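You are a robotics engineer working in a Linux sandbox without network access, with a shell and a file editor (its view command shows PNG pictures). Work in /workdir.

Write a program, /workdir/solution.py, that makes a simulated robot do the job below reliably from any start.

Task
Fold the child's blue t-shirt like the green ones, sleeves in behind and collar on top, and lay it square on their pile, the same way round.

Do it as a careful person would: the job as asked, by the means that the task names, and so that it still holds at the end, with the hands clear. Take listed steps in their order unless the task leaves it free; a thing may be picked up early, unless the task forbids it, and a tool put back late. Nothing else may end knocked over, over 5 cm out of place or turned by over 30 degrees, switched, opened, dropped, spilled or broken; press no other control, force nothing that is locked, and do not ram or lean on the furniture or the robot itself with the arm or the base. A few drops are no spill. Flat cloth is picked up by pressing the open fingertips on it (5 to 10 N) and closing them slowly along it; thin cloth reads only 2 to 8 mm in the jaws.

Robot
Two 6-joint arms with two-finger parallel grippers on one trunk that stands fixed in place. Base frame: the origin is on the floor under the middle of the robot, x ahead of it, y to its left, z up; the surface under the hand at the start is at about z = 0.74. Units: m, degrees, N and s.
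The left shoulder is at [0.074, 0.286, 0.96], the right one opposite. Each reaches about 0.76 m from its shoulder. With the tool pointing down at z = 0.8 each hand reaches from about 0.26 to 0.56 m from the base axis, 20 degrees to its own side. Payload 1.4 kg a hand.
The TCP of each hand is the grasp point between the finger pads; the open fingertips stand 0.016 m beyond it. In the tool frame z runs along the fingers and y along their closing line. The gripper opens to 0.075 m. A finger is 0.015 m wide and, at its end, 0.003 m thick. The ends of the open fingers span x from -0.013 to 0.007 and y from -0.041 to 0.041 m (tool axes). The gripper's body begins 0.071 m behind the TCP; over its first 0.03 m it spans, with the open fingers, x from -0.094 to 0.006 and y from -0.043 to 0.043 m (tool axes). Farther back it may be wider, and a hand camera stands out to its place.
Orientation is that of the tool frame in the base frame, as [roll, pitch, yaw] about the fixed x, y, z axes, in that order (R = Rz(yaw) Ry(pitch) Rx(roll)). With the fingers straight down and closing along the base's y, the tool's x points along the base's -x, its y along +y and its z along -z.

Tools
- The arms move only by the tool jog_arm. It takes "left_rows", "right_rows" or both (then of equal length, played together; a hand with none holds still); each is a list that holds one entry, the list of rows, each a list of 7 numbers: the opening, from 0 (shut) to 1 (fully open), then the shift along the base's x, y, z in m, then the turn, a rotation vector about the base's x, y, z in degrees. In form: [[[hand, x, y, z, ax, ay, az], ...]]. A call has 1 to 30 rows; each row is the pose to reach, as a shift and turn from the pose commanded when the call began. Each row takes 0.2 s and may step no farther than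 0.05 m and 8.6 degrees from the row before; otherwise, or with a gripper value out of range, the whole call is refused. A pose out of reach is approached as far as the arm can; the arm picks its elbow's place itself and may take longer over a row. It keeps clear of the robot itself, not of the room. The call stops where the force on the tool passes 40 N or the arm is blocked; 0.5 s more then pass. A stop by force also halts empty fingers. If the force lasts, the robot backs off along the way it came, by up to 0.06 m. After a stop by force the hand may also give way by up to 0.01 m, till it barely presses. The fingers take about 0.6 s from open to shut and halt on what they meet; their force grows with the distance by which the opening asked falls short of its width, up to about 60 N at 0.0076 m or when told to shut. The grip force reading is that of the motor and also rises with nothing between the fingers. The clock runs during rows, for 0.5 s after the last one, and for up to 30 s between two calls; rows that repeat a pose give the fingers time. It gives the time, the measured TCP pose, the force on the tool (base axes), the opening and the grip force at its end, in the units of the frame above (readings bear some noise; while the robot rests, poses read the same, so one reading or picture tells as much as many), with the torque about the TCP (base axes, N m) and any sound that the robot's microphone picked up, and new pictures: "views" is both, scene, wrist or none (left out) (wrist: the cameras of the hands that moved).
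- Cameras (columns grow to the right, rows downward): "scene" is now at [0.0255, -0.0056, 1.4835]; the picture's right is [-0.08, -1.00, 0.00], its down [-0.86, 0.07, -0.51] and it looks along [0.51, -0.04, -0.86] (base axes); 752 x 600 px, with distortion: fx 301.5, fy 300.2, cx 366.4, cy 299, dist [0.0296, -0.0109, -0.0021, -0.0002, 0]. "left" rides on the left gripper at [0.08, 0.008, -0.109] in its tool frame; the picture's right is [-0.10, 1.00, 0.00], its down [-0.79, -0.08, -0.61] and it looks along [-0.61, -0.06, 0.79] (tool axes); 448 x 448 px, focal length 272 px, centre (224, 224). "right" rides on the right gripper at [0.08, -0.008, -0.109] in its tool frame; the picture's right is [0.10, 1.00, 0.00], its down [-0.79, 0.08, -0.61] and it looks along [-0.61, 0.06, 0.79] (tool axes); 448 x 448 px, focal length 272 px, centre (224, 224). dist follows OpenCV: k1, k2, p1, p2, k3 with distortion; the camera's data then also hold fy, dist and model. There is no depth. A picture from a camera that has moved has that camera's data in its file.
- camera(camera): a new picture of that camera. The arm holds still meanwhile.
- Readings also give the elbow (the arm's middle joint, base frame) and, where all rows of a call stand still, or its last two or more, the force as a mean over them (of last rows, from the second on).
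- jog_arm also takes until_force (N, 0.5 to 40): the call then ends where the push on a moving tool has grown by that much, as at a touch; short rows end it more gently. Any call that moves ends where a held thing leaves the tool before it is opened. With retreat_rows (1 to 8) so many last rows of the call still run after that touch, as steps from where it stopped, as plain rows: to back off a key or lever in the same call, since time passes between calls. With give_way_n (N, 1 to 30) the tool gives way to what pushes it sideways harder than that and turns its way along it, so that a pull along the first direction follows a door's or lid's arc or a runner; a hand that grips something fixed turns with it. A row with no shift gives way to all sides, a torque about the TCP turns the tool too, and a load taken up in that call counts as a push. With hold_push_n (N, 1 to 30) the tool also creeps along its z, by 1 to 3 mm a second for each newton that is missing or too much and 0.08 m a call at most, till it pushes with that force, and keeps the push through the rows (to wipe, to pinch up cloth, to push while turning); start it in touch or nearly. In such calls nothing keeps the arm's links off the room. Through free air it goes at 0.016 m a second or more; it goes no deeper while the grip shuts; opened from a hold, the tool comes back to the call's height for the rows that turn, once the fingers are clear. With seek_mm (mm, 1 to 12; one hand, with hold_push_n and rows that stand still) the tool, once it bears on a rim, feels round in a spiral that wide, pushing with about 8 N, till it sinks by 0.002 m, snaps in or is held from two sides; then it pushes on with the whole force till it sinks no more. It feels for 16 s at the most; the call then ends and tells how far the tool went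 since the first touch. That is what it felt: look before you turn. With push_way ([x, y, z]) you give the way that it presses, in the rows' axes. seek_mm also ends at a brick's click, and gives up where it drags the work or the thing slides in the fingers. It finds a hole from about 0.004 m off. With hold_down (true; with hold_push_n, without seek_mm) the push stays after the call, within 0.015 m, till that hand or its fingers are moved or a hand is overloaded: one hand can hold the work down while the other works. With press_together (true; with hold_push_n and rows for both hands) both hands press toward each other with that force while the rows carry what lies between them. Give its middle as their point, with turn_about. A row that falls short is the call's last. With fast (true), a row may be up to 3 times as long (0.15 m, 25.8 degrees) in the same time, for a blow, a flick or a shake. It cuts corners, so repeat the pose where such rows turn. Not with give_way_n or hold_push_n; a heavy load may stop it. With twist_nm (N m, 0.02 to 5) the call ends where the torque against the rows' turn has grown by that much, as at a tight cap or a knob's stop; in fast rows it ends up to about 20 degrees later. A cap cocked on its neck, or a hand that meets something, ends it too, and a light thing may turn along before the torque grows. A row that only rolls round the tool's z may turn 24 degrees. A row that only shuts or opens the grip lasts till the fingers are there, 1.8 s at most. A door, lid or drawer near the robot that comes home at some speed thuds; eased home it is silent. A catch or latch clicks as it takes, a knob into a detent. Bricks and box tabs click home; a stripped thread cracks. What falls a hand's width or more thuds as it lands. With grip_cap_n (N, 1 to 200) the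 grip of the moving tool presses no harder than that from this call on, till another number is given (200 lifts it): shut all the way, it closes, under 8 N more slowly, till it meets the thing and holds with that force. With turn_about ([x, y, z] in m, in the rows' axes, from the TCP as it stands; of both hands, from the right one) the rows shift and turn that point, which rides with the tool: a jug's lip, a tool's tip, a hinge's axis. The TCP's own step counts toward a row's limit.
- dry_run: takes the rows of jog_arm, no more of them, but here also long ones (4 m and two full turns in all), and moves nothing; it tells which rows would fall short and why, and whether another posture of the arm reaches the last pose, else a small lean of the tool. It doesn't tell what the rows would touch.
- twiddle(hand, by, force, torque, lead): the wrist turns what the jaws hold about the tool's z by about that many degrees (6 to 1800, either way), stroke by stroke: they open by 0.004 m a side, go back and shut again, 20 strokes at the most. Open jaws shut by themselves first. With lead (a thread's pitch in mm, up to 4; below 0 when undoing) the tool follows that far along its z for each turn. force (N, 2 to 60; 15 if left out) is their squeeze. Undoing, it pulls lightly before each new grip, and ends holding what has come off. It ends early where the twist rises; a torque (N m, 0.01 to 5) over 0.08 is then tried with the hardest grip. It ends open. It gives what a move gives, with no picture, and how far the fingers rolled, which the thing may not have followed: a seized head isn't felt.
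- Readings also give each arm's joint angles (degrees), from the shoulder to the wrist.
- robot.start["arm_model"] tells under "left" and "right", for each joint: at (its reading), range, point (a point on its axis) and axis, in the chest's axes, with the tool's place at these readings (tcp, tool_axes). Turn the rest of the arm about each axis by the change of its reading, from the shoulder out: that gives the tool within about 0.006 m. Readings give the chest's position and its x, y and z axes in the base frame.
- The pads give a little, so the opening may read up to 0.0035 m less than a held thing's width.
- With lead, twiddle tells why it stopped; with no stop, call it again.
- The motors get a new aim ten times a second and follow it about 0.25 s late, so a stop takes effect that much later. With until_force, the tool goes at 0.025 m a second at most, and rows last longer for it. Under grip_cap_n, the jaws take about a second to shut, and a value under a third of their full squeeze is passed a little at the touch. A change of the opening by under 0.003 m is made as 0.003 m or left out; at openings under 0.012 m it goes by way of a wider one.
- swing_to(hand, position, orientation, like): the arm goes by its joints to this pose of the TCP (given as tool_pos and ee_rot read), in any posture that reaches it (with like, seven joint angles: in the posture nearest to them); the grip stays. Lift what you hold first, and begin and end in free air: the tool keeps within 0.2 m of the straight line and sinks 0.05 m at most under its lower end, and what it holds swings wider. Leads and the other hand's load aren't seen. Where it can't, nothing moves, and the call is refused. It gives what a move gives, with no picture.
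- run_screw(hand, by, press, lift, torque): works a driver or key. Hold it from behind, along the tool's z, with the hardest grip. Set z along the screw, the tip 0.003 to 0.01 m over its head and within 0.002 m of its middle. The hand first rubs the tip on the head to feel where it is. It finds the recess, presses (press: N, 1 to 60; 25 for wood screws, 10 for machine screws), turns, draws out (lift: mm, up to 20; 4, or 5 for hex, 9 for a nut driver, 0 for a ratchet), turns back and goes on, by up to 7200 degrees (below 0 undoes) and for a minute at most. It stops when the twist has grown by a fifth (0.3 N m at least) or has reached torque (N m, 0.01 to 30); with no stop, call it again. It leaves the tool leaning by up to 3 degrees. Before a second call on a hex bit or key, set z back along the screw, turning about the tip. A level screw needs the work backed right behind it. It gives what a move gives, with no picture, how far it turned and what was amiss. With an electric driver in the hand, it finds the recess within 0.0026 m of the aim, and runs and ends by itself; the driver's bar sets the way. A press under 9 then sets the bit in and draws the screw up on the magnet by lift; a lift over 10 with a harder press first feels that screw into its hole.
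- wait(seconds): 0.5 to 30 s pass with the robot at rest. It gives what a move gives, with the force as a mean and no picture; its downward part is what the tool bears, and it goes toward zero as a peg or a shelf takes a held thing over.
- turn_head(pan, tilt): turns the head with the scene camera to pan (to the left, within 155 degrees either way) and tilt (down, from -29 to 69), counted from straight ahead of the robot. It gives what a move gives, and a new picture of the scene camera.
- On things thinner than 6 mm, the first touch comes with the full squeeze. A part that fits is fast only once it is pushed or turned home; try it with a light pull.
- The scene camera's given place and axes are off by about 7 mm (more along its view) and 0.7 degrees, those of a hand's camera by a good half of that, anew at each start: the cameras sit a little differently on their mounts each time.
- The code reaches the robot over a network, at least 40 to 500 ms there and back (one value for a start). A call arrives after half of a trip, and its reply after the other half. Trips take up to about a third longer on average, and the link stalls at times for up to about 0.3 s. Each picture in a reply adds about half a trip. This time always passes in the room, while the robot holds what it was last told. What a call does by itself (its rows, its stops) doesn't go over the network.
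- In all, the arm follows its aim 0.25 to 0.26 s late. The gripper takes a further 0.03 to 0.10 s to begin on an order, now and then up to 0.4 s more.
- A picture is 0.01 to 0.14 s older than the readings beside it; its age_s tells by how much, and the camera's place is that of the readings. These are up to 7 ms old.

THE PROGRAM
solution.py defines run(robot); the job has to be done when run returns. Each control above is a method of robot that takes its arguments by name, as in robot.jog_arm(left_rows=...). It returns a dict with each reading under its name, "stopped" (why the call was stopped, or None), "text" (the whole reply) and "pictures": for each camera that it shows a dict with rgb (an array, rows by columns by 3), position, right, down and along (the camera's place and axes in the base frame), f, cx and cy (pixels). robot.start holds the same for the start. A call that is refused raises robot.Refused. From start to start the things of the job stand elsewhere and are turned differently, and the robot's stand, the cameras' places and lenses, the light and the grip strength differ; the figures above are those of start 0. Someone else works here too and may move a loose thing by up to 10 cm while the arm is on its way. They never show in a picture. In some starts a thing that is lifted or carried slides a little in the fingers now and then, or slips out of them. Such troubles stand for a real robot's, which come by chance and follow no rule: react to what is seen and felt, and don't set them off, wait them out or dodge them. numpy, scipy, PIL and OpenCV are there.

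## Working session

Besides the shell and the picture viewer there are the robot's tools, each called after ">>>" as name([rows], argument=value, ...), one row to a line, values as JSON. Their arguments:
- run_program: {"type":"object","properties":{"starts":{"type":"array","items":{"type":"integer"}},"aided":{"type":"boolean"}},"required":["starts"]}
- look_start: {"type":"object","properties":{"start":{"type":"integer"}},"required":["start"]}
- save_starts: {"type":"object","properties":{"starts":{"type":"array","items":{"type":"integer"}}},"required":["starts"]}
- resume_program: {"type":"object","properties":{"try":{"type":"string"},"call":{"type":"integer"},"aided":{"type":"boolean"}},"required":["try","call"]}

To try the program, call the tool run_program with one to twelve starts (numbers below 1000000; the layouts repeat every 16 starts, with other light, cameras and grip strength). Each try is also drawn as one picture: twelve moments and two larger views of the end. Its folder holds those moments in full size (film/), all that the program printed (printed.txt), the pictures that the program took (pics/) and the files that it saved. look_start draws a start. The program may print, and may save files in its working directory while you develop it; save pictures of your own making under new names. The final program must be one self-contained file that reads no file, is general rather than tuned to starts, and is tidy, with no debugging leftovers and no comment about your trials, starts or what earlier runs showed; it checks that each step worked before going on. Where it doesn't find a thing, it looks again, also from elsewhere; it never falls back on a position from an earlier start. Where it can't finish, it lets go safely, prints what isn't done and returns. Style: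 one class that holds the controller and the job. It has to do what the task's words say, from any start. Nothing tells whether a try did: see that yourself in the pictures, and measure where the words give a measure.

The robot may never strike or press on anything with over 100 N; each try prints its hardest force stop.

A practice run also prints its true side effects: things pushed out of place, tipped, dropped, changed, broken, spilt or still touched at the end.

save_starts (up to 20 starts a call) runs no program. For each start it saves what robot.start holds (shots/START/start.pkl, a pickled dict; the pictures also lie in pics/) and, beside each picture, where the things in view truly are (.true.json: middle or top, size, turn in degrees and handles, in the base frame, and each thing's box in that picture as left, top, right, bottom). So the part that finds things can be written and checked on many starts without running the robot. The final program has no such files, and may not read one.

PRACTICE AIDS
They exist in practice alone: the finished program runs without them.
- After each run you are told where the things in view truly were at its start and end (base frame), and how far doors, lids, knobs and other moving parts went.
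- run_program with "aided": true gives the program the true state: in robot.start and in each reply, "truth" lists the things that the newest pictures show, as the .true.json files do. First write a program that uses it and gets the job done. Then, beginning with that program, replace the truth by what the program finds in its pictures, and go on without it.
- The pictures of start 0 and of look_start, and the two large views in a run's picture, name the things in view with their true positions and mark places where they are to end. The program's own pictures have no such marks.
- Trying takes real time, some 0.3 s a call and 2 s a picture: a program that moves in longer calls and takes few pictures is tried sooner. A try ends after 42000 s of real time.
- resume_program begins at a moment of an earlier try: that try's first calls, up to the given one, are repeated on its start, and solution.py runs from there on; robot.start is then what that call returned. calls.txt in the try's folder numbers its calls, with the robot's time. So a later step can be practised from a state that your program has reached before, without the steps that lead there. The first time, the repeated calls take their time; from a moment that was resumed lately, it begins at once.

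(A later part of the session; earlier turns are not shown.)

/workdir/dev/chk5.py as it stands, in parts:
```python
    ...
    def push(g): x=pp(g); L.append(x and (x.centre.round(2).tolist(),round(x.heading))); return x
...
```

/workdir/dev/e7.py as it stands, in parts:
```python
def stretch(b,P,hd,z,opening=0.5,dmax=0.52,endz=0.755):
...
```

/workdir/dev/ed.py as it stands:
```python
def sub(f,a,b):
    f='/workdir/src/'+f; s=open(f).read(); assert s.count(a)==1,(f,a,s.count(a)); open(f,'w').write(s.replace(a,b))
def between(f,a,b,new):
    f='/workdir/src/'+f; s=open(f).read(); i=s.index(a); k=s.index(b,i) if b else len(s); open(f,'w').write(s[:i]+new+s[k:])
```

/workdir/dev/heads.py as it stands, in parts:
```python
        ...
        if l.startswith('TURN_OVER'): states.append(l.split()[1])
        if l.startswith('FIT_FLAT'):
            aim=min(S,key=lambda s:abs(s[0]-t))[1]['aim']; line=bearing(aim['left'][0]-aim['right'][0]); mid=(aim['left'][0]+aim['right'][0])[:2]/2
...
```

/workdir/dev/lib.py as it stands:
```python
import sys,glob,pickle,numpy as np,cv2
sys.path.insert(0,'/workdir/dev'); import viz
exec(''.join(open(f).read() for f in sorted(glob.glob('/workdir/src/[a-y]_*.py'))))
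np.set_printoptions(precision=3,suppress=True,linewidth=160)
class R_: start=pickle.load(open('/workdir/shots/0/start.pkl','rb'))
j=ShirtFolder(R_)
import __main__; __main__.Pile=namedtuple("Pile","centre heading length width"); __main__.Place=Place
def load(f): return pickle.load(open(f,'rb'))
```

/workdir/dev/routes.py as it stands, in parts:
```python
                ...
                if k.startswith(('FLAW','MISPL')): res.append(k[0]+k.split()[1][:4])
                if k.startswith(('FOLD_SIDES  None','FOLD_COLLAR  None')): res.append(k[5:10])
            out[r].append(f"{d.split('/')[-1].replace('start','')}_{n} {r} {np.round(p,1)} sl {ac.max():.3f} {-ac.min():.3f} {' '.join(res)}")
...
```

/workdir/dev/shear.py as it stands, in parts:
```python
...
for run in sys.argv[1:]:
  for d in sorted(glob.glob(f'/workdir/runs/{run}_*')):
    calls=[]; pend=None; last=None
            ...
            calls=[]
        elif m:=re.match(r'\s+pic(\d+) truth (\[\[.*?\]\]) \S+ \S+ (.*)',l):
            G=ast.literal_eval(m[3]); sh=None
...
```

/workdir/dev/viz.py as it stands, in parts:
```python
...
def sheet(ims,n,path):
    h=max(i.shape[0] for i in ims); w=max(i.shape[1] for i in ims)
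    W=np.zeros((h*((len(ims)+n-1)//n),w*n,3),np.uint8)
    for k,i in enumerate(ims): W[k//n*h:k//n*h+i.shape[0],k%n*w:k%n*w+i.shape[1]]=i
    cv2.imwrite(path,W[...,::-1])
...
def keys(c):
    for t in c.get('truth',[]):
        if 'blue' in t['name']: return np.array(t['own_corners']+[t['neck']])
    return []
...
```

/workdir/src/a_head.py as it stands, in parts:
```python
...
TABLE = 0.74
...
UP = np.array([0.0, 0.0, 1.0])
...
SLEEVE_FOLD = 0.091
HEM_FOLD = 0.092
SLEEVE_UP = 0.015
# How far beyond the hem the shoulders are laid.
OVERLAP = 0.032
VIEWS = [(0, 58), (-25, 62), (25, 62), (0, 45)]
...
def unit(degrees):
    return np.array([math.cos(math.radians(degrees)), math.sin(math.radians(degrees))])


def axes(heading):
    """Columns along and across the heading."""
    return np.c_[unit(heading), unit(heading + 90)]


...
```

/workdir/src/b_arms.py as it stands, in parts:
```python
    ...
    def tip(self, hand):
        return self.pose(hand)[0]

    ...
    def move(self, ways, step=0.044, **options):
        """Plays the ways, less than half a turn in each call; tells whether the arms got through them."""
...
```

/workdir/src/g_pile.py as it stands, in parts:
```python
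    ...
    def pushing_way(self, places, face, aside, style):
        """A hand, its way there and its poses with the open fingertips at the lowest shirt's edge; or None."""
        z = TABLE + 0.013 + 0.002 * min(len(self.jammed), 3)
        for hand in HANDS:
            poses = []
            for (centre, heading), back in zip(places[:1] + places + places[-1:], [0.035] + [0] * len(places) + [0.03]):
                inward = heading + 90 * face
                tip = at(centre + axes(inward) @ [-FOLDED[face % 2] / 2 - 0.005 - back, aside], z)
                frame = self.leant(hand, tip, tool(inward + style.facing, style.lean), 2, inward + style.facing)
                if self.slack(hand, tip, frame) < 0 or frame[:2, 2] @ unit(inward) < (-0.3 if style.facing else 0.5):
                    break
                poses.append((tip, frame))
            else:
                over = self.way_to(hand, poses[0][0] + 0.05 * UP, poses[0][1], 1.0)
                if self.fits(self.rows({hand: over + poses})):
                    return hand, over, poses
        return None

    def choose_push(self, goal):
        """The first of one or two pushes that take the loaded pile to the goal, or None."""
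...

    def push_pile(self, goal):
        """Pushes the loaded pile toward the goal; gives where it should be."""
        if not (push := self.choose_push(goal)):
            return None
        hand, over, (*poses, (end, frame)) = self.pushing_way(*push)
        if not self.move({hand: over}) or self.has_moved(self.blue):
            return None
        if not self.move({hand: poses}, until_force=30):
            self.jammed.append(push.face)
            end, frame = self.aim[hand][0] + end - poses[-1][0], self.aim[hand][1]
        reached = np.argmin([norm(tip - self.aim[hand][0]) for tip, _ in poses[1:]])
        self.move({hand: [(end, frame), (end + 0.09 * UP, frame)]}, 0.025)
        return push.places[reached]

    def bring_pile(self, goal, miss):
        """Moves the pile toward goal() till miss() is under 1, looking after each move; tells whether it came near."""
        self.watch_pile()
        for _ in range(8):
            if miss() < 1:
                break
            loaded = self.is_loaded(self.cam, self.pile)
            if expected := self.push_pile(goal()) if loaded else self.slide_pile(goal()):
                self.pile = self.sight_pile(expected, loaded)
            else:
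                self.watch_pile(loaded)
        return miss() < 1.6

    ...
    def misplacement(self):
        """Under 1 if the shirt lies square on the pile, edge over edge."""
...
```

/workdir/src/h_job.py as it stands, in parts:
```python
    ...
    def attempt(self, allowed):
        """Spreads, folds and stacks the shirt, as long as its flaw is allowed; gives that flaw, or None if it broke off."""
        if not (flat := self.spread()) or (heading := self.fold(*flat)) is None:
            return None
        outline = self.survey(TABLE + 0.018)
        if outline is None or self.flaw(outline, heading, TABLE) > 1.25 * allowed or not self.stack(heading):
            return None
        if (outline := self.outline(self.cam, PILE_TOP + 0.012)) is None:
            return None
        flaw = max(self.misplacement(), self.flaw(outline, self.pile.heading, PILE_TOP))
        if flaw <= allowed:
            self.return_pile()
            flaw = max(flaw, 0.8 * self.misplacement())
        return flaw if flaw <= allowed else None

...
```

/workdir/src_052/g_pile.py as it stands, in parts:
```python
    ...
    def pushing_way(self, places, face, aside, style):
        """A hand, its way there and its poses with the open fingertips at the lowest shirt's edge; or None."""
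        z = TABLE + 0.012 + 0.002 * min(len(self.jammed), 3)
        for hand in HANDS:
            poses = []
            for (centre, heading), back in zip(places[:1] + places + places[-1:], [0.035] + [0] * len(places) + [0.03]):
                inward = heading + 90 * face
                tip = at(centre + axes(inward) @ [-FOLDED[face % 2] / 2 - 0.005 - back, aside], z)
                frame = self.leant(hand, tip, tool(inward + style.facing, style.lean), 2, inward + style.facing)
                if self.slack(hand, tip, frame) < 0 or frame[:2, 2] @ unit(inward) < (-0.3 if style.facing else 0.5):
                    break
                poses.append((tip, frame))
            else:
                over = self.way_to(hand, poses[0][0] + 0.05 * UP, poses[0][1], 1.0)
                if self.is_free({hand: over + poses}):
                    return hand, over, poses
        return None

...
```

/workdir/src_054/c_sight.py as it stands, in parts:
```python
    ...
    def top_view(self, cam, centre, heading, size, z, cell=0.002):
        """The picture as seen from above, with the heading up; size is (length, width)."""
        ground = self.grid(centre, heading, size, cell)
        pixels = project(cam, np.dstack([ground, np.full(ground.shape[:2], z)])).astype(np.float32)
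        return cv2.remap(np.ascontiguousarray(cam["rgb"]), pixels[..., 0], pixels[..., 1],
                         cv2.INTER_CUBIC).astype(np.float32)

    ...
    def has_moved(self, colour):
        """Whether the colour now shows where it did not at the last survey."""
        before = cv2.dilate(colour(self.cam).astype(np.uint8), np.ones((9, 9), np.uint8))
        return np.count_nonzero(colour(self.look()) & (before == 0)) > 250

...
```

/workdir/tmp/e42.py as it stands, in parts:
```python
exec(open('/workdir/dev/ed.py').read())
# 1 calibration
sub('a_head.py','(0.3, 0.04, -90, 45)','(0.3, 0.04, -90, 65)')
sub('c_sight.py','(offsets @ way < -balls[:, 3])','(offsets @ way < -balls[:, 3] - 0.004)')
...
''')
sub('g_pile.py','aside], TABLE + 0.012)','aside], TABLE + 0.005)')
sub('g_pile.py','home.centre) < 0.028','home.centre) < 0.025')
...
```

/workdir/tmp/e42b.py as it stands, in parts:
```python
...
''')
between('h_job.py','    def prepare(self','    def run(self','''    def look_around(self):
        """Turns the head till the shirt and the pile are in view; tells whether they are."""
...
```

View /workdir/tmp/r.png

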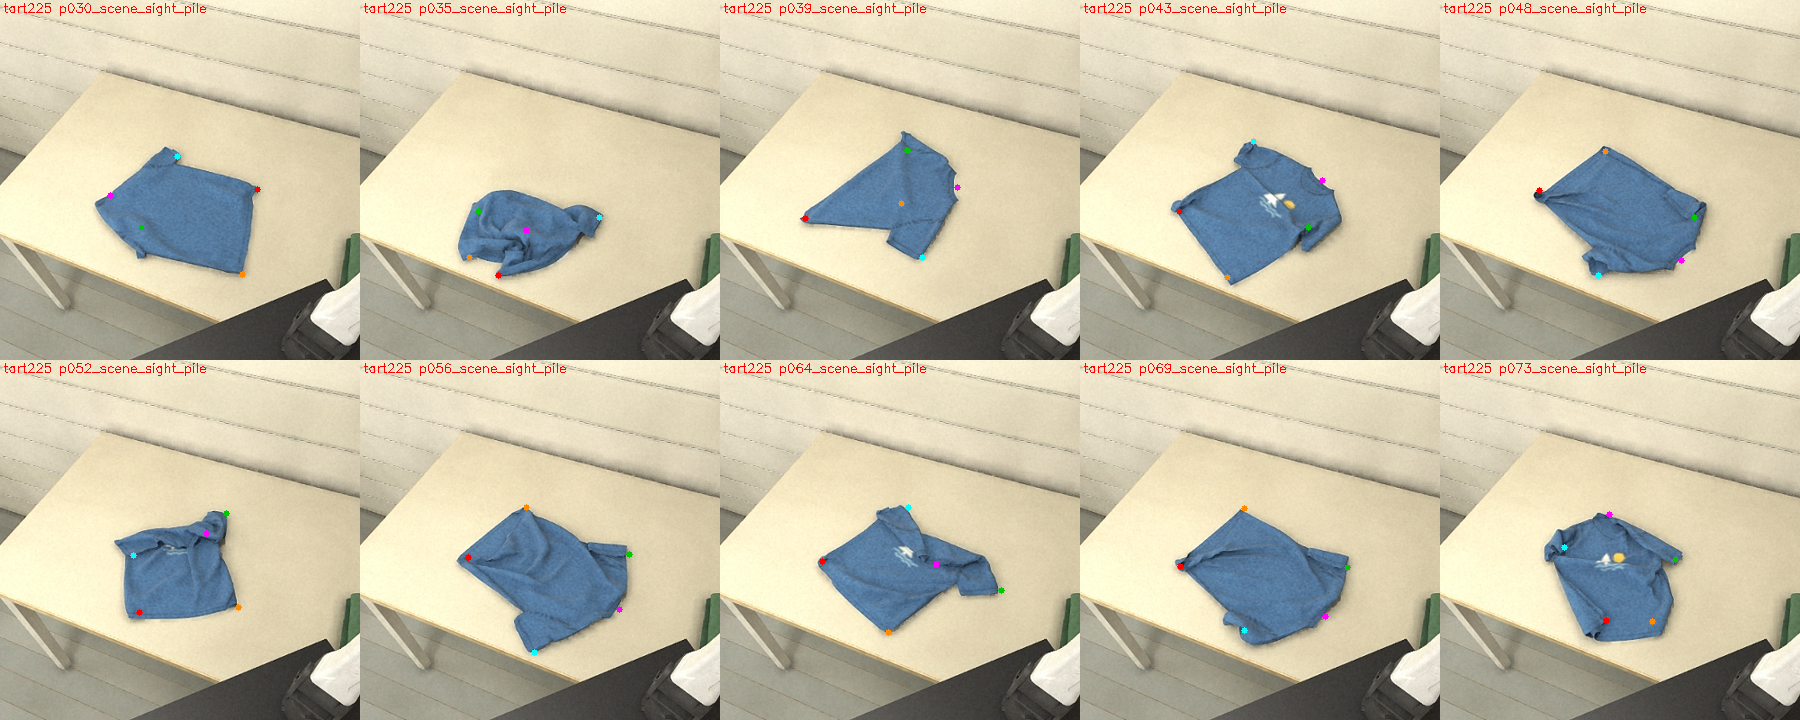

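```bash
cd /workdir; grep -H -B3 -A2 'STOP' runs/04[2-9]_*/log.txt runs/05*/log.txt | grep -B3 -A2 'push_pile.*STOP' | cut -c6-330; grep -h '^TABLE' runs/058_start2{13,29,09,25}/log.txt runs/052_start149/log.txt
```

```text
042_start83/log.txt-   pic59 truth [[0.554, -0.297, 0.787], [0.557, -0.316, 0.798], [0.521, -0.37, 0.793], [0.538, -0.347, 0.805], [0.609, -0.295, 0.783]] 0.26 0.817 [([0.507, -0.312], 0.0)]
042_start83/log.txt-SIGHT_PILE  Place(centre=([ 0.511, -0.321]), heading=-0.073)
042_start83/log.txt-push_pile<g t=369.7 w=2978 |r [ 0.359 -0.277  0.819] e[1 0 4] F[ 1 -1  4] w75.1
042_start83/log.txt:push_pile<g t=372.5 w=2992 STOP=stopped in row 7 (right hand): the force on the tool passed its limit at 58 N (the readings are from after the stop); the commanded pose is now the measured one |r [ 0.362 -0.276  0.748] e[-33 -13 -87] F[ 0 -1  3] w75.1
042_start83/log.txt-     > stops so far: 1, the hardest at 58 N
042_start83/log.txt-PUSH_PILE [Place(centre=([ 0.538, -0.325]), heading=-7.285)] Place(centre=([ 0.538, -0.323]), heading=-5.843)

042_start83/log.txt-SIGHT_PILE  Place(centre=([ 0.511, -0.321]), heading=0.690)
042_start83/log.txt-push_pile<g t=381.2 w=3009 |r [ 0.358 -0.281  0.815] e[ 1 -2  0] F[0 0 4] w75.1
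042_start83/log.txt-     > stops so far: 1, the hardest at 58 N
042_start83/log.txt:push_pile<g t=384.0 w=3012 STOP=stopped in row 7 (right hand): the force on the tool passed its limit at 62 N (the readings are from after the stop); the commanded pose is now the measured one |r [ 0.358 -0.279  0.747] e[-37 -17 -88] F[-1 -2  2] w75.1
042_start83/log.txt-     > stops so far: 2, the hardest at 62 N
042_start83/log.txt-PUSH_PILE [Place(centre=([ 0.538, -0.325]), heading=-7.285)] Place(centre=([ 0.538, -0.322]), heading=-5.550)

042_start83/log.txt-SIGHT_PILE  Place(centre=([ 0.512, -0.321]), heading=0.076)
042_start83/log.txt-push_pile<g t=393.1 w=3021 |r [ 0.36  -0.277  0.816] e[2 0 1] F[ 0 -1  2] w75.1
042_start83/log.txt-     > stops so far: 2, the hardest at 62 N
042_start83/log.txt:push_pile<g t=395.6 w=3024 STOP=stopped in row 6 (right hand): the force on the tool passed its limit at 49 N (the readings are from after the stop); the commanded pose is now the measured one |r [ 0.361 -0.278  0.748] e[-34 -15 -87] F[-2  0  0] w75.1
042_start83/log.txt-     > stops so far: 3, the hardest at 62 N
042_start83/log.txt-PUSH_PILE [Place(centre=([ 0.538, -0.325]), heading=-7.285)] Place(centre=([ 0.538, -0.322]), heading=-5.813)

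042_start83/log.txt-SIGHT_PILE  Place(centre=([ 0.511, -0.321]), heading=0.244)
042_start83/log.txt-push_pile<g t=404.5 w=3033 |r [ 0.36  -0.277  0.817] e[2 1 2] F[-4  0  2] w75.1
042_start83/log.txt-     > stops so far: 3, the hardest at 62 N
042_start83/log.txt:push_pile<g t=407.4 w=3045 STOP=stopped in row 7 (right hand): the force on the tool passed its limit at 58 N (the readings are from after the stop); the commanded pose is now the measured one |r [ 0.362 -0.276  0.747] e[-33 -13 -88] F[-2 -1  4] w75.1
042_start83/log.txt-     > stops so far: 4, the hardest at 62 N
042_start83/log.txt-PUSH_PILE [Place(centre=([ 0.538, -0.325]), heading=-7.285)] Place(centre=([ 0.538, -0.322]), heading=-5.779)

042_start83/log.txt-SIGHT_PILE  Place(centre=([ 0.512, -0.322]), heading=-0.010)
042_start83/log.txt-push_pile<g t=416.5 w=3063 |r [ 0.359 -0.278  0.815] e[ 1 -1  0] F[0 1 3] w75.1
042_start83/log.txt-     > stops so far: 4, the hardest at 62 N
042_start83/log.txt:push_pile<g t=419.1 w=3066 STOP=stopped in row 6 (right hand): the force on the tool passed its limit at 40 N (the readings are from after the stop); the commanded pose is now the measured one |r [ 0.361 -0.277  0.748] e[-34 -14 -87] F[ 0  0 -1] w75.1
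042_start83/log.txt-     > stops so far: 5, the hardest at 62 N
042_start83/log.txt-PUSH_PILE [Place(centre=([ 0.538, -0.325]), heading=-7.285)] Place(centre=([ 0.538, -0.323]), heading=-5.830)

042_start83/log.txt-SIGHT_PILE  Place(centre=([ 0.511, -0.322]), heading=0.485)
042_start83/log.txt-push_pile<g t=428.0 w=3075 |r [ 0.359 -0.278  0.815] e[1 1 0] F[0 0 3] w75.1
042_start83/log.txt-     > stops so far: 5, the hardest at 62 N
042_start83/log.txt:push_pile<g t=430.7 w=3078 STOP=stopped in row 6 (right hand): the force on the tool passed its limit at 45 N (the readings are from after the stop); the commanded pose is now the measured one |r [ 0.36  -0.277  0.748] e[-35 -14 -87] F[ 0 -1  1] w74.8
042_start83/log.txt-     > stops so far: 6, the hardest at 62 N
042_start83/log.txt-PUSH_PILE [Place(centre=([ 0.538, -0.325]), heading=-7.285)] Place(centre=([ 0.538, -0.322]), heading=-5.687)

042_start83/log.txt-SIGHT_PILE  Place(centre=([ 0.511, -0.321]), heading=0.634)
042_start83/log.txt-push_pile<g t=439.9 w=3087 |r [ 0.359 -0.277  0.816] e[2 1 1] F[0 0 2] w75.1
042_start83/log.txt-     > stops so far: 6, the hardest at 62 N
042_start83/log.txt:push_pile<g t=442.4 w=3090 STOP=stopped in row 6 (right hand): the force on the tool passed its limit at 43 N (the readings are from after the stop); the commanded pose is now the measured one |r [ 0.36  -0.277  0.748] e[-35 -15 -87] F[-1  0  0] w75.1
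042_start83/log.txt-     > stops so far: 7, the hardest at 62 N
042_start83/log.txt-PUSH_PILE [Place(centre=([ 0.538, -0.325]), heading=-7.285)] Place(centre=([ 0.538, -0.322]), heading=-5.627)

042_start83/log.txt-SIGHT_PILE  Place(centre=([ 0.511, -0.321]), heading=0.913)
042_start83/log.txt-push_pile<g t=452.5 w=3101 |r [ 0.356 -0.28   0.816] e[0 0 1] F[ 0 -1  4] w75.1
042_start83/log.txt-     > stops so far: 7, the hardest at 62 N
042_start83/log.txt:push_pile<g t=455.1 w=3104 STOP=stopped in row 6 (right hand): the force on the tool passed its limit at 40 N (the readings are from after the stop); the commanded pose is now the measured one |r [ 0.359 -0.279  0.748] e[-35 -16 -87] F[-1  1  1] w75.1
042_start83/log.txt-     > stops so far: 8, the hardest at 62 N
042_start83/log.txt-PUSH_PILE [Place(centre=([ 0.538, -0.325]), heading=-7.285)] Place(centre=([ 0.538, -0.321]), heading=-5.357)

042_start83/log.txt-SIGHT_PILE  Place(centre=([ 0.511, -0.322]), heading=0.362)
042_start83/log.txt-push_pile<g t=463.8 w=3112 |r [ 0.357 -0.278  0.816] e[0 0 1] F[-1 -1  3] w75.1
042_start83/log.txt-     > stops so far: 8, the hardest at 62 N
042_start83/log.txt:push_pile<g t=466.6 w=3116 STOP=stopped in row 7 (right hand): the force on the tool passed its limit at 60 N (the readings are from after the stop); the commanded pose is now the measured one |r [ 0.361 -0.277  0.747] e[-34 -14 -88] F[-1 -1  2] w75.1
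042_start83/log.txt-     > stops so far: 9, the hardest at 62 N
042_start83/log.txt-PUSH_PILE [Place(centre=([ 0.538, -0.325]), heading=-7.285)] Place(centre=([ 0.538, -0.322]), heading=-5.755)

042_start83/log.txt-SIGHT_PILE  Place(centre=([ 0.512, -0.321]), heading=-0.106)
042_start83/log.txt-push_pile<g t=475.8 w=3125 |r [ 0.359 -0.276  0.816] e[1 0 1] F[-1 -2  4] w75.1
042_start83/log.txt-     > stops so far: 9, the hardest at 62 N
042_start83/log.txt:push_pile<g t=478.4 w=3128 STOP=stopped in row 6 (right hand): the force on the tool passed its limit at 50 N (the readings are from after the stop); the commanded pose is now the measured one |r [ 0.362 -0.277  0.748] e[-33 -14 -87] F[-1  0  1] w75.1
042_start83/log.txt-     > stops so far: 10, the hardest at 62 N
042_start83/log.txt-PUSH_PILE [Place(centre=([ 0.538, -0.325]), heading=-7.285)] Place(centre=([ 0.538, -0.322]), heading=-5.849)

042_start83/log.txt-SIGHT_PILE  Place(centre=([ 0.511, -0.322]), heading=0.645)
042_start83/log.txt-push_pile<g t=487.2 w=3137 |r [ 0.358 -0.278  0.818] e[1 1 3] F[0 0 2] w75.1
042_start83/log.txt-     > stops so far: 10, the hardest at 62 N
042_start83/log.txt:push_pile<g t=489.7 w=3140 STOP=stopped in row 6 (right hand): the force on the tool passed its limit at 40 N (the readings are from after the stop); the commanded pose is now the measured one |r [ 0.361 -0.28   0.748] e[-34 -16 -87] F[0 1 0] w75.1
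042_start83/log.txt-     > stops so far: 11, the hardest at 62 N
042_start83/log.txt-PUSH_PILE [Place(centre=([ 0.538, -0.325]), heading=-7.285)] Place(centre=([ 0.538, -0.322]), heading=-5.548)

042_start83/log.txt-SIGHT_PILE  Place(centre=([ 0.511, -0.322]), heading=0.327)
042_start83/log.txt-push_pile<g t=498.9 w=3149 |r [ 0.359 -0.279  0.817] e[ 2 -1  2] F[0 1 4] w75.1
042_start83/log.txt-     > stops so far: 11, the hardest at 62 N
042_start83/log.txt:push_pile<g t=501.6 w=3162 STOP=stopped in row 7 (right hand): the force on the tool passed its limit at 64 N (the readings are from after the stop); the commanded pose is now the measured one |r [ 0.362 -0.277  0.748] e[-32 -14 -87] F[ 0 -1  4] w75.1
042_start83/log.txt-     > stops so far: 12, the hardest at 64 N
042_start83/log.txt-PUSH_PILE [Place(centre=([ 0.538, -0.325]), heading=-7.285)] Place(centre=([ 0.538, -0.322]), heading=-5.762)

042_start83/log.txt-SIGHT_PILE  Place(centre=([ 0.511, -0.322]), heading=0.345)
042_start83/log.txt-push_pile<g t=510.8 w=3179 |r [ 0.359 -0.282  0.813] e[ 1 -4 -2] F[0 1 4] w75.1
042_start83/log.txt-     > stops so far: 12, the hardest at 64 N
042_start83/log.txt:push_pile<g t=513.2 w=3182 STOP=stopped in row 6 (right hand): the force on the tool passed its limit at 50 N (the readings are from after the stop); the commanded pose is now the measured one |r [ 0.36  -0.281  0.748] e[-35 -18 -87] F[1 0 2] w75.1
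042_start83/log.txt-     > stops so far: 13, the hardest at 64 N
042_start83/log.txt-PUSH_PILE [Place(centre=([ 0.538, -0.325]), heading=-7.285)] Place(centre=([ 0.538, -0.322]), heading=-5.759)

042_start83/log.txt-SIGHT_PILE  Place(centre=([ 0.511, -0.322]), heading=0.452)
042_start83/log.txt-push_pile<g t=521.9 w=3190 |r [ 0.359 -0.277  0.816] e[1 2 1] F[1 0 2] w75.1
042_start83/log.txt-     > stops so far: 13, the hardest at 64 N
042_start83/log.txt:push_pile<g t=524.5 w=3193 STOP=stopped in row 6 (right hand): the force on the tool passed its limit at 40 N (the readings are from after the stop); the commanded pose is now the measured one |r [ 0.36  -0.277  0.748] e[-34 -14 -87] F[0 1 0] w75.1
042_start83/log.txt-     > stops so far: 14, the hardest at 64 N
042_start83/log.txt-PUSH_PILE [Place(centre=([ 0.538, -0.325]), heading=-7.285)] Place(centre=([ 0.538, -0.322]), heading=-5.717)

042_start83/log.txt-SIGHT_PILE  Place(centre=([ 0.511, -0.322]), heading=0.392)
042_start83/log.txt-push_pile<g t=533.7 w=3202 |r [ 0.358 -0.279  0.818] e[ 0 -1  3] F[ 0 -1  4] w75.1
042_start83/log.txt-     > stops so far: 14, the hardest at 64 N
042_start83/log.txt:push_pile<g t=536.5 w=3209 STOP=stopped in row 7 (right hand): the force on the tool passed its limit at 57 N (the readings are from after the stop); the commanded pose is now the measured one |r [ 0.359 -0.277  0.746] e[-36 -14 -89] F[-1 -2  4] w74.8
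042_start83/log.txt-     > stops so far: 15, the hardest at 64 N
042_start83/log.txt-PUSH_PILE [Place(centre=([ 0.538, -0.325]), heading=-7.285)] Place(centre=([ 0.538, -0.322]), heading=-5.749)

043_start21/log.txt-     dry left hand would fall short: row 8, 9, 10, 11, 12, 13, 14, 15, 16 (row 8: the arm would meet the robot's body; short by 0.033 m and
043_start21/log.txt-push_pile<g t=177.4 w=489 |l [0.411 0.414 0.825] e[1 1 3] F[-4 -2  1] w74.9
043_start21/log.txt-     > stops so far: 1, the hardest at 40 N
043_start21/log.txt:push_pile<g t=182.9 w=497 STOP=stopped in row 23 (left hand): the force on the tool passed its limit at 75 N (the readings are from after the stop); the commanded pose is now the measured one |l [0.339 0.178 0.758] e[ 14 -15 -66] F[ 0  0 -1] w74.9
043_start21/log.txt-     > stops so far: 2, the hardest at 75 N
043_start21/log.txt-PUSH_PILE [Place(centre=([ 0.678, -0.052]), heading=74.620)] Place(centre=([0.436, 0.099]), heading=23.475)

043_start85/log.txt-SIGHT_PILE  Place(centre=([0.394, 0.126]), heading=19.062)
043_start85/log.txt-push_pile<g t=604.7 w=1223 |l [0.298 0.235 0.824] e[1 1 2] F[-1  0  2] w75.0
043_start85/log.txt-     > stops so far: 1, the hardest at 40 N
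043_start85/log.txt:push_pile<g t=608.7 w=1229 STOP=stopped in row 17 (left hand): the force on the tool passed its limit at 40 N (the readings are from after the stop); the commanded pose is now the measured one |l [0.404 0.054 0.752] e[-133   98  -72] F[ 1 -1  0] w75.0
043_start85/log.txt-     > stops so far: 2, the hardest at 40 N
043_start85/log.txt-PUSH_PILE [Place(centre=([ 0.677, -0.053]), heading=74.097)] Place(centre=([ 0.677, -0.053]), heading=63.090)

052_start149/log.txt-   pic177 truth [[0.427, 0.247, 0.795], [0.395, 0.213, 0.796], [0.345, 0.272, 0.789], [0.383, 0.372, 0.768], [0.424, 0.231, 0.8]] 0.27 0.82 [([0.356, 0.271], -23.0), ([0.356, 0.276], -26.0)]
052_start149/log.txt-SIGHT_PILE  Place(centre=([0.359, 0.279]), heading=-22.939)
052_start149/log.txt-push_pile<g t=1238.0 w=10275 |l [0.351 0.429 0.821] e[-1  1 -1] F[2 1 0] w74.8
052_start149/log.txt:push_pile<g t=1252.6 w=10413 STOP=stopped in row 15 (left hand): the force on the tool passed its limit at 82 N (the readings are from after the stop); the commanded pose is now the measured one |l [0.29  0.177 0.748] e[-2 16 -4] F[ 0  1 -2] w74.8
052_start149/log.txt-     > stops so far: 1, the hardest at 82 N
052_start149/log.txt-push_pile<g t=1254.5 w=10415 |l [0.277 0.204 0.837] e[-2  0 -1] F[ 0 -1 -5] w74.8
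TABLE (44.0, 0.249) [0.315 0.28 ] -21.840000000000003
TABLE (44.0, 0.246) [0.314 0.27 ] -21.060000000000002
TABLE (-43.0, 0.294) [ 0.322 -0.36 ] 28.08
TABLE (-43.0, 0.295) [ 0.322 -0.36 ] 28.08
TABLE (45.0, 0.243) [0.314 0.27 ] -21.060000000000002
```

```bash
cd /workdir; python dev/big.py 'runs/058_start229/p06[2-9]*' 'runs/058_start213/p06[89]*' 'runs/058_start213/p070*' 2>&1 | tail -3 || true; cat dev/big.py; awk '/FETCH_PILE/{f=1} f' runs/058_start229/log.txt | head -14 | cut -c1-250
```

```text
  File "/workdir/dev/viz.py", line 16, in sheet
    h=max(i.shape[0] for i in ims); w=max(i.shape[1] for i in ims)
ValueError: max() iterable argument is empty
"""big.py GLOBS: large top views of packets"""
import sys,glob; exec(open('/workdir/dev/lib.py').read()); ims=[]
for g in sys.argv[1:]:
  for f in sorted(glob.glob('/workdir/runs/'+g)):
    c=load(f); K=viz.keys(c); z=K[:,2].mean()+0.003; O=j.outline(c,z); ctr=(O.min(0)+O.max(0))/2; S=max(0.33,np.ptp(O,axis=0).max()+0.04)
    im=np.ascontiguousarray(j.top_view(c,ctr,0,(S,S),z,S/399.5).clip(0,255).astype(np.uint8)); cv2.putText(im,f[14:].replace('start','').replace('_scene',''),(3,12),0,.5,(255,0,0),1)
    for k,col in zip(K,viz.COL): cv2.circle(im,tuple(((S/2-(k[:2]-ctr))/S*400).astype(int)[::-1].tolist()),3,col,-1)
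    ims.append(im)
viz.sheet(ims,4,'/workdir/tmp/r.png')
FETCH_PILE  True
   pic67 truth [[0.727, 0.114, 0.755], [0.691, 0.104, 0.759], [0.673, 0.132, 0.765], [0.638, 0.136, 0.76], [0.761, 0.062, 0.747]] 0.27 0.782 [([0.457, 0.294], -47.0), ([0.456, 0.297], -50.0)]
pinch<draw_on t=388.0 w=2100 |l [0.652 0.248 0.764] e[4 4 4] F[12  1  0] w52.6 |r [0.558 0.132 0.766] e[ 3 -3  6] F[-2 -2  2] w52.2
pinch<draw_on t=391.2 w=2152 |l [0.653 0.245 0.754] e[17 -1 23] F[12  0  2] w6.1 |r [0.56  0.136 0.756] e[15 10 26] F[-2 -2  3] w6.8
draw_on<g t=395.9 w=2246 |l [0.458 0.404 0.799] e[ 0 -5  5] F[10  3  0] w5.8 |r [0.356 0.311 0.806] e[ 6  4 12] F[ -5 -10   3] w6.8
let_go<draw_on t=401.9 w=2295 |l [0.201 0.55  0.981] e[1 0 1] F[ 2  0 -2] w33.8 |r [ 0.2   -0.549  0.98 ] e[0 1 0] F[-2  5 -4] w33.8
DRAW_ON  True
   pic69 truth [[0.51, 0.262, 0.801], [0.474, 0.249, 0.799], [0.468, 0.276, 0.8], [0.435, 0.291, 0.801], [0.535, 0.22, 0.783]] 0.29 0.821 [([0.457, 0.294], -47.0), ([0.456, 0.297], -50.0)]
STACK  True
MISPLACEMENT  1.3950534533372547
FLAW  1.2617750276010364
ATTEMPT  None
   pic70 truth [[0.51, 0.262, 0.801], [0.474, 0.249, 0.799], [0.468, 0.276, 0.8], [0.435, 0.291, 0.801], [0.535, 0.22, 0.783]] 0.29 0.821 [([0.457, 0.294], -47.0), ([0.456, 0.297], -50.0)]
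   pic71 truth [[0.51, 0.262, 0.801], [0.474, 0.249, 0.799], [0.468, 0.276, 0.8], [0.435, 0.291, 0.801], [0.535, 0.22, 0.783]] 0.29 0.821 [([0.457, 0.294], -47.0), ([0.456, 0.297], -50.0)]
```

```bash
cd /workdir; python dev/big.py '058_start229/p051*' '058_start229/p060*' '058_start229/p067*' '058_start229/p069*' '058_start213/p052*' '058_start213/p061*' '058_start213/p068*' '058_start213/p070*'; awk '/FOLD_COLLAR/{f=1} f' runs/058_start229/log.txt | grep -E 'PILE' | head -5| cut -c1-250; awk '/FOLD_COLLAR/{f=1} f' runs/058_start213/log.txt | grep -E 'PILE|draw_on' | head -12| cut -c1-250
```

```text
SIGHT_PILE  Place(centre=([0.494, 0.598]), heading=-22.822)
SLIDE_PILE [Place(centre=([0.469, 0.304]), heading=-40.881)] Place(centre=([0.469, 0.304]), heading=-40.881)
SIGHT_PILE  Place(centre=([0.46 , 0.298]), heading=-46.533)
FETCH_PILE  True
SIGHT_PILE  Place(centre=([0.467, 0.3  ]), heading=-46.251)
SIGHT_PILE  Place(centre=([0.491, 0.616]), heading=-24.394)
SLIDE_PILE [Place(centre=([0.422, 0.323]), heading=-35.656)] Place(centre=([0.422, 0.323]), heading=-35.656)
SIGHT_PILE  Place(centre=([0.412, 0.316]), heading=-42.583)
FETCH_PILE  True
pinch<draw_on t=417.8 w=2231 |l [0.612 0.287 0.762] e[-1  0  2] F[6 0 0] w53.0 |r [0.52  0.155 0.765] e[3 1 5] F[ 5  5 -1] w52.9
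pinch<draw_on t=421.1 w=2290 |l [0.609 0.287 0.746] e[ 9 -1 13] F[-4  0  3] w7.6 |r [0.523 0.156 0.757] e[16 12 27] F[-1 -2  3] w8.6
draw_on<g t=425.9 w=2386 |l [0.407 0.429 0.798] e[-1 -5  4] F[1 0 1] w4.7 |r [0.299 0.314 0.809] e[ 6  3 15] F[ 4 10  0] w8.3
let_go<draw_on t=427.9 w=2421 |l [0.414 0.452 0.83 ] e[ 214  -98 -150] F[1 0 0] w33.7 |r [0.279 0.294 0.796] e[  79  844 -184] F[ -4 -10   0] w33.4
SIGHT_PILE  Place(centre=([0.42, 0.32]), heading=-42.264)
PUSH_PILE [Place(centre=([0.516, 0.62 ]), heading=-21.840)] Place(centre=([0.528, 0.615]), heading=-7.840)
SIGHT_PILE  Place(centre=([0.54 , 0.611]), heading=-8.437)
SIGHT_PILE  Place(centre=([0.538, 0.61 ]), heading=-5.830)
```

View /workdir/tmp/r.png

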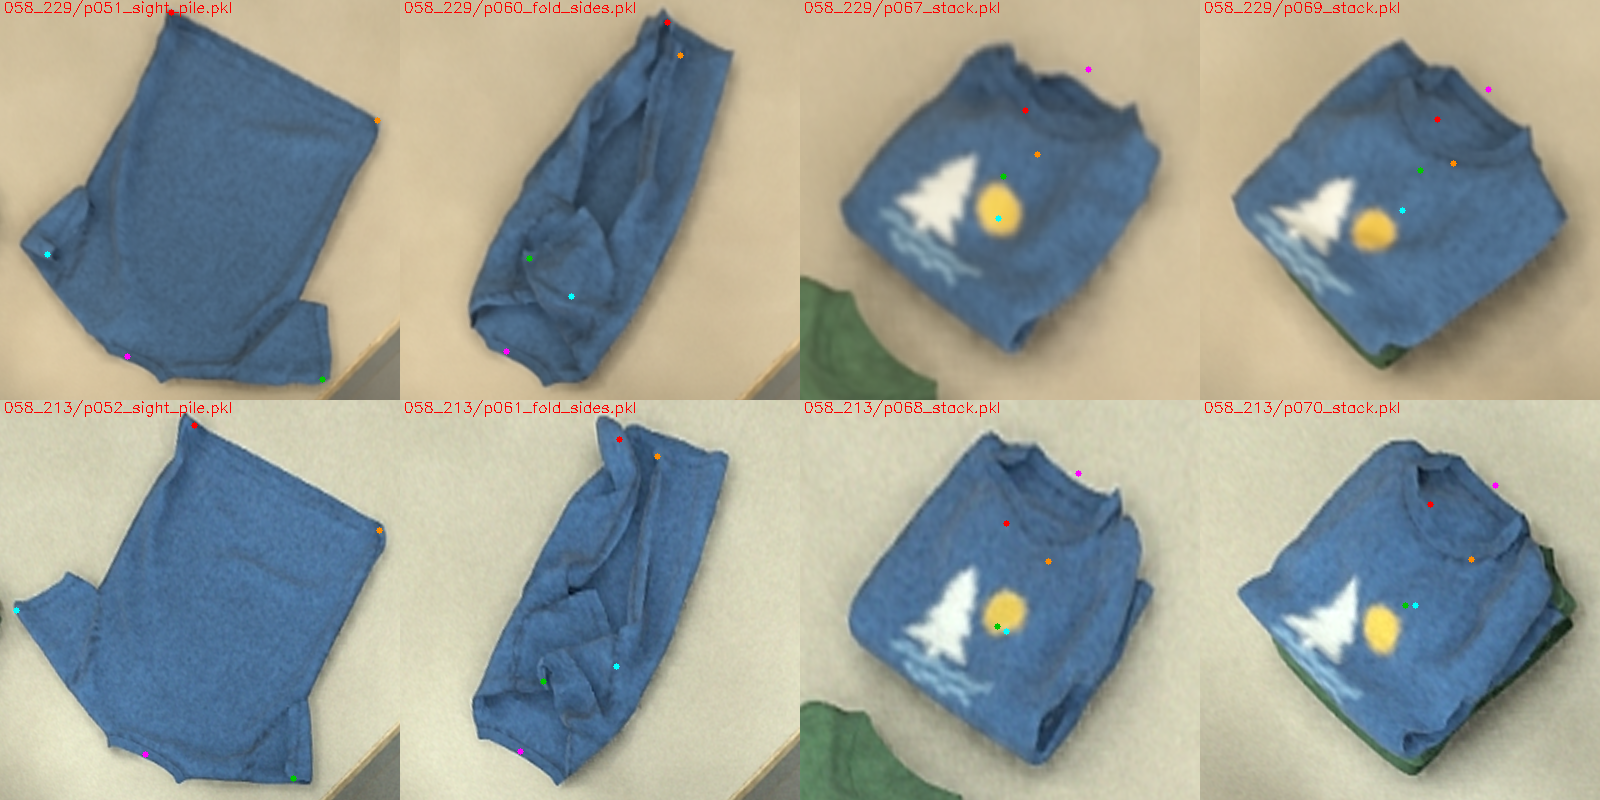

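```bash
cd /workdir; cat > dev/strips.py <<'E'
"""strips.py RUNS: accepted flat lay, strip and packet of each fold"""
import sys,glob,re; exec(open('/workdir/dev/lib.py').read()); ims=[]
for run in sys.argv[1:]:
  for d in sorted(glob.glob(f'/workdir/runs/{run}_*')):
    n=None; flat=None
    for l in open(d+'/log.txt'):
        if m:=re.match(r'\s+pic(\d+)',l): n=int(m[1])
        if l.startswith('FIT_FLAT'): flat=n; v=[float(x) for x in re.findall(r'-?\d+\.\d*',l)]
        if l.startswith('FOLD_SIDES'):
            row=[]
            for k,w in((flat,0.52),(n,0.28)):
                c=load(glob.glob(f'{d}/p{k:03d}_*')[0]); h=v[2]; ctr=np.array(v[:2])+0.21*unit(h); cell=0.00185
                im=np.ascontiguousarray(j.top_view(c,ctr,h,(0.52,w),TABLE+0.006,cell).clip(0,255).astype(np.uint8))
                for p,col in zip(viz.keys(c),viz.COL): cv2.circle(im,tuple((([0.26,w/2]-(p[:2]-ctr)@axes(h))/cell).astype(int)[::-1].tolist()),2,col,-1)
                for s in(1,-1): im[::3,int((w/2+s*0.0945)/cell)]=255
                row.append(im)
            im=np.hstack(row); cv2.putText(im,d[-12:].replace('start',''),(3,12),0,.5,(255,0,0),1); ims.append(im)
viz.sheet(ims,4,'/workdir/tmp/r.png')
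E
python dev/strips.py 058
```

```text
(no output)
```

View /workdir/tmp/r.png

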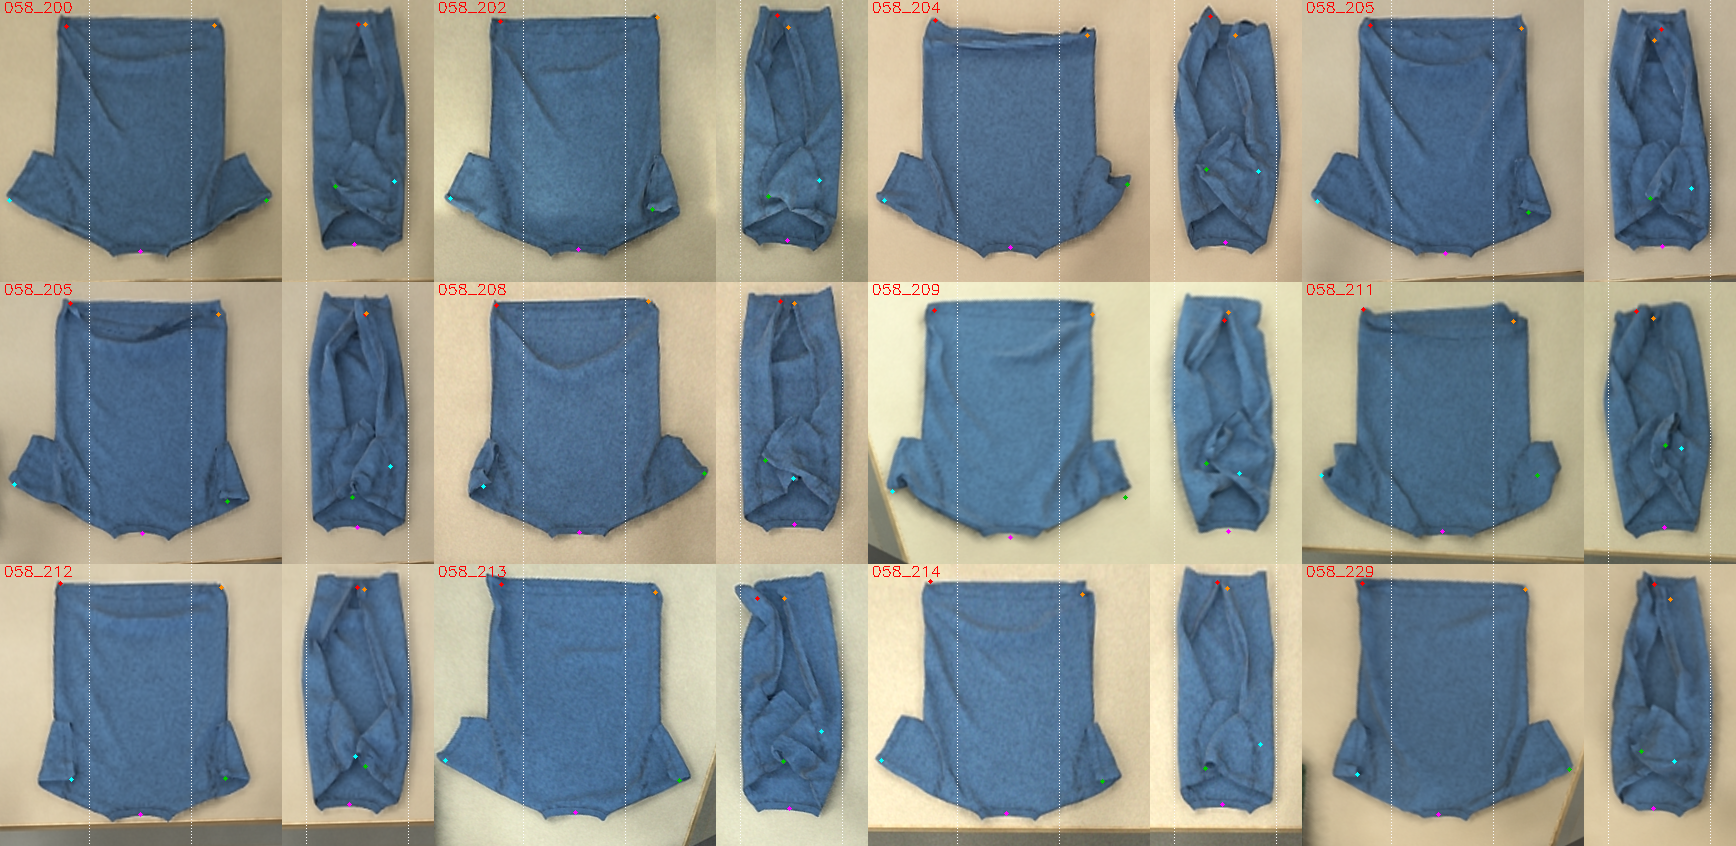

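```bash
cd /workdir; cp -r src src_058; cat dev/ed.py; cat > tmp/e.py <<'E'
exec(open('/workdir/dev/ed.py').read())
sub('a_head.py','''HEM_FOLD = 0.092
SLEEVE_UP = 0.015
# How far beyond the hem the shoulders are laid.
''','''HEM_FOLD = 0.101
# How far toward the collar a sleeve's end is laid, and how far beyond the hem the shoulders.
SLEEVE_UP = 0.02
''')
sub('g_pile.py','z = TABLE + 0.013 + 0.002 * min','z = TABLE + 0.012 + 0.002 * min')
between('g_pile.py','    def push_pile(self, goal):','    def bring_pile(','''    def push_pile(self, goal):
        """Pushes the loaded pile toward the goal; gives where it should be.

        The joints' friction lifts or lowers the hand, so its height is set right after each stretch.
        """
        if not (push := self.choose_push(goal)):
            return None
        hand, over, (*poses, (end, _)) = self.pushing_way(*push)
        if not self.move({hand: over}) or self.has_moved(self.blue):
            return None
        lift, reached = 0.002, self.pile
        for place, *stretch in zip(push.places, poses, poses[1:]):
            if not self.move({hand: [(tip + lift * UP, frame) for tip, frame in stretch]}, until_force=30):
                self.jammed.append(push.face)
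                break
            lift, reached = np.clip(lift + end[2] - self.tip(hand)[2], -0.01, 0.004), place
        end, frame = self.aim[hand][0] + end - poses[-1][0], self.aim[hand][1]
        self.move({hand: [(end + 0.02 * UP, frame), (end + 0.1 * UP, frame)]}, 0.025)
        return reached

''')
sub('h_job.py','0.8 * self.misplacement()','0.5 * self.misplacement()')
E
python tmp/e.py; diff -r src src_058 | head -80
```

```text
def sub(f,a,b):
    f='/workdir/src/'+f; s=open(f).read(); assert s.count(a)==1,(f,a,s.count(a)); open(f,'w').write(s.replace(a,b))
def between(f,a,b,new):
    f='/workdir/src/'+f; s=open(f).read(); i=s.index(a); k=s.index(b,i) if b else len(s); open(f,'w').write(s[:i]+new+s[k:])
diff -r src/a_head.py src_058/a_head.py
42,44c42,44
< HEM_FOLD = 0.101
< # How far toward the collar a sleeve's end is laid, and how far beyond the hem the shoulders.
< SLEEVE_UP = 0.02
---
> HEM_FOLD = 0.092
> SLEEVE_UP = 0.015
> # How far beyond the hem the shoulders are laid.
diff -r src/g_pile.py src_058/g_pile.py
125c125
<         z = TABLE + 0.012 + 0.002 * min(len(self.jammed), 3)
---
>         z = TABLE + 0.013 + 0.002 * min(len(self.jammed), 3)
168,171c168
<         """Pushes the loaded pile toward the goal; gives where it should be.
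< 
<         The joints' friction lifts or lowers the hand, so its height is set right after each stretch.
<         """
---
>         """Pushes the loaded pile toward the goal; gives where it should be."""
174c171
<         hand, over, (*poses, (end, _)) = self.pushing_way(*push)
---
>         hand, over, (*poses, (end, frame)) = self.pushing_way(*push)
177,185c174,179
<         lift, reached = 0.002, self.pile
<         for place, *stretch in zip(push.places, poses, poses[1:]):
<             if not self.move({hand: [(tip + lift * UP, frame) for tip, frame in stretch]}, until_force=30):
<                 self.jammed.append(push.face)
<                 break
<             lift, reached = np.clip(lift + end[2] - self.tip(hand)[2], -0.01, 0.004), place
<         end, frame = self.aim[hand][0] + end - poses[-1][0], self.aim[hand][1]
<         self.move({hand: [(end + 0.02 * UP, frame), (end + 0.1 * UP, frame)]}, 0.025)
<         return reached
---
>         if not self.move({hand: poses}, until_force=30):
>             self.jammed.append(push.face)
>             end, frame = self.aim[hand][0] + end - poses[-1][0], self.aim[hand][1]
>         reached = np.argmin([norm(tip - self.aim[hand][0]) for tip, _ in poses[1:]])
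>         self.move({hand: [(end, frame), (end + 0.09 * UP, frame)]}, 0.025)
>         return push.places[reached]
diff -r src/h_job.py src_058/h_job.py
60c60
<             flaw = max(flaw, 0.5 * self.misplacement())
---
>             flaw = max(flaw, 0.8 * self.misplacement())
```

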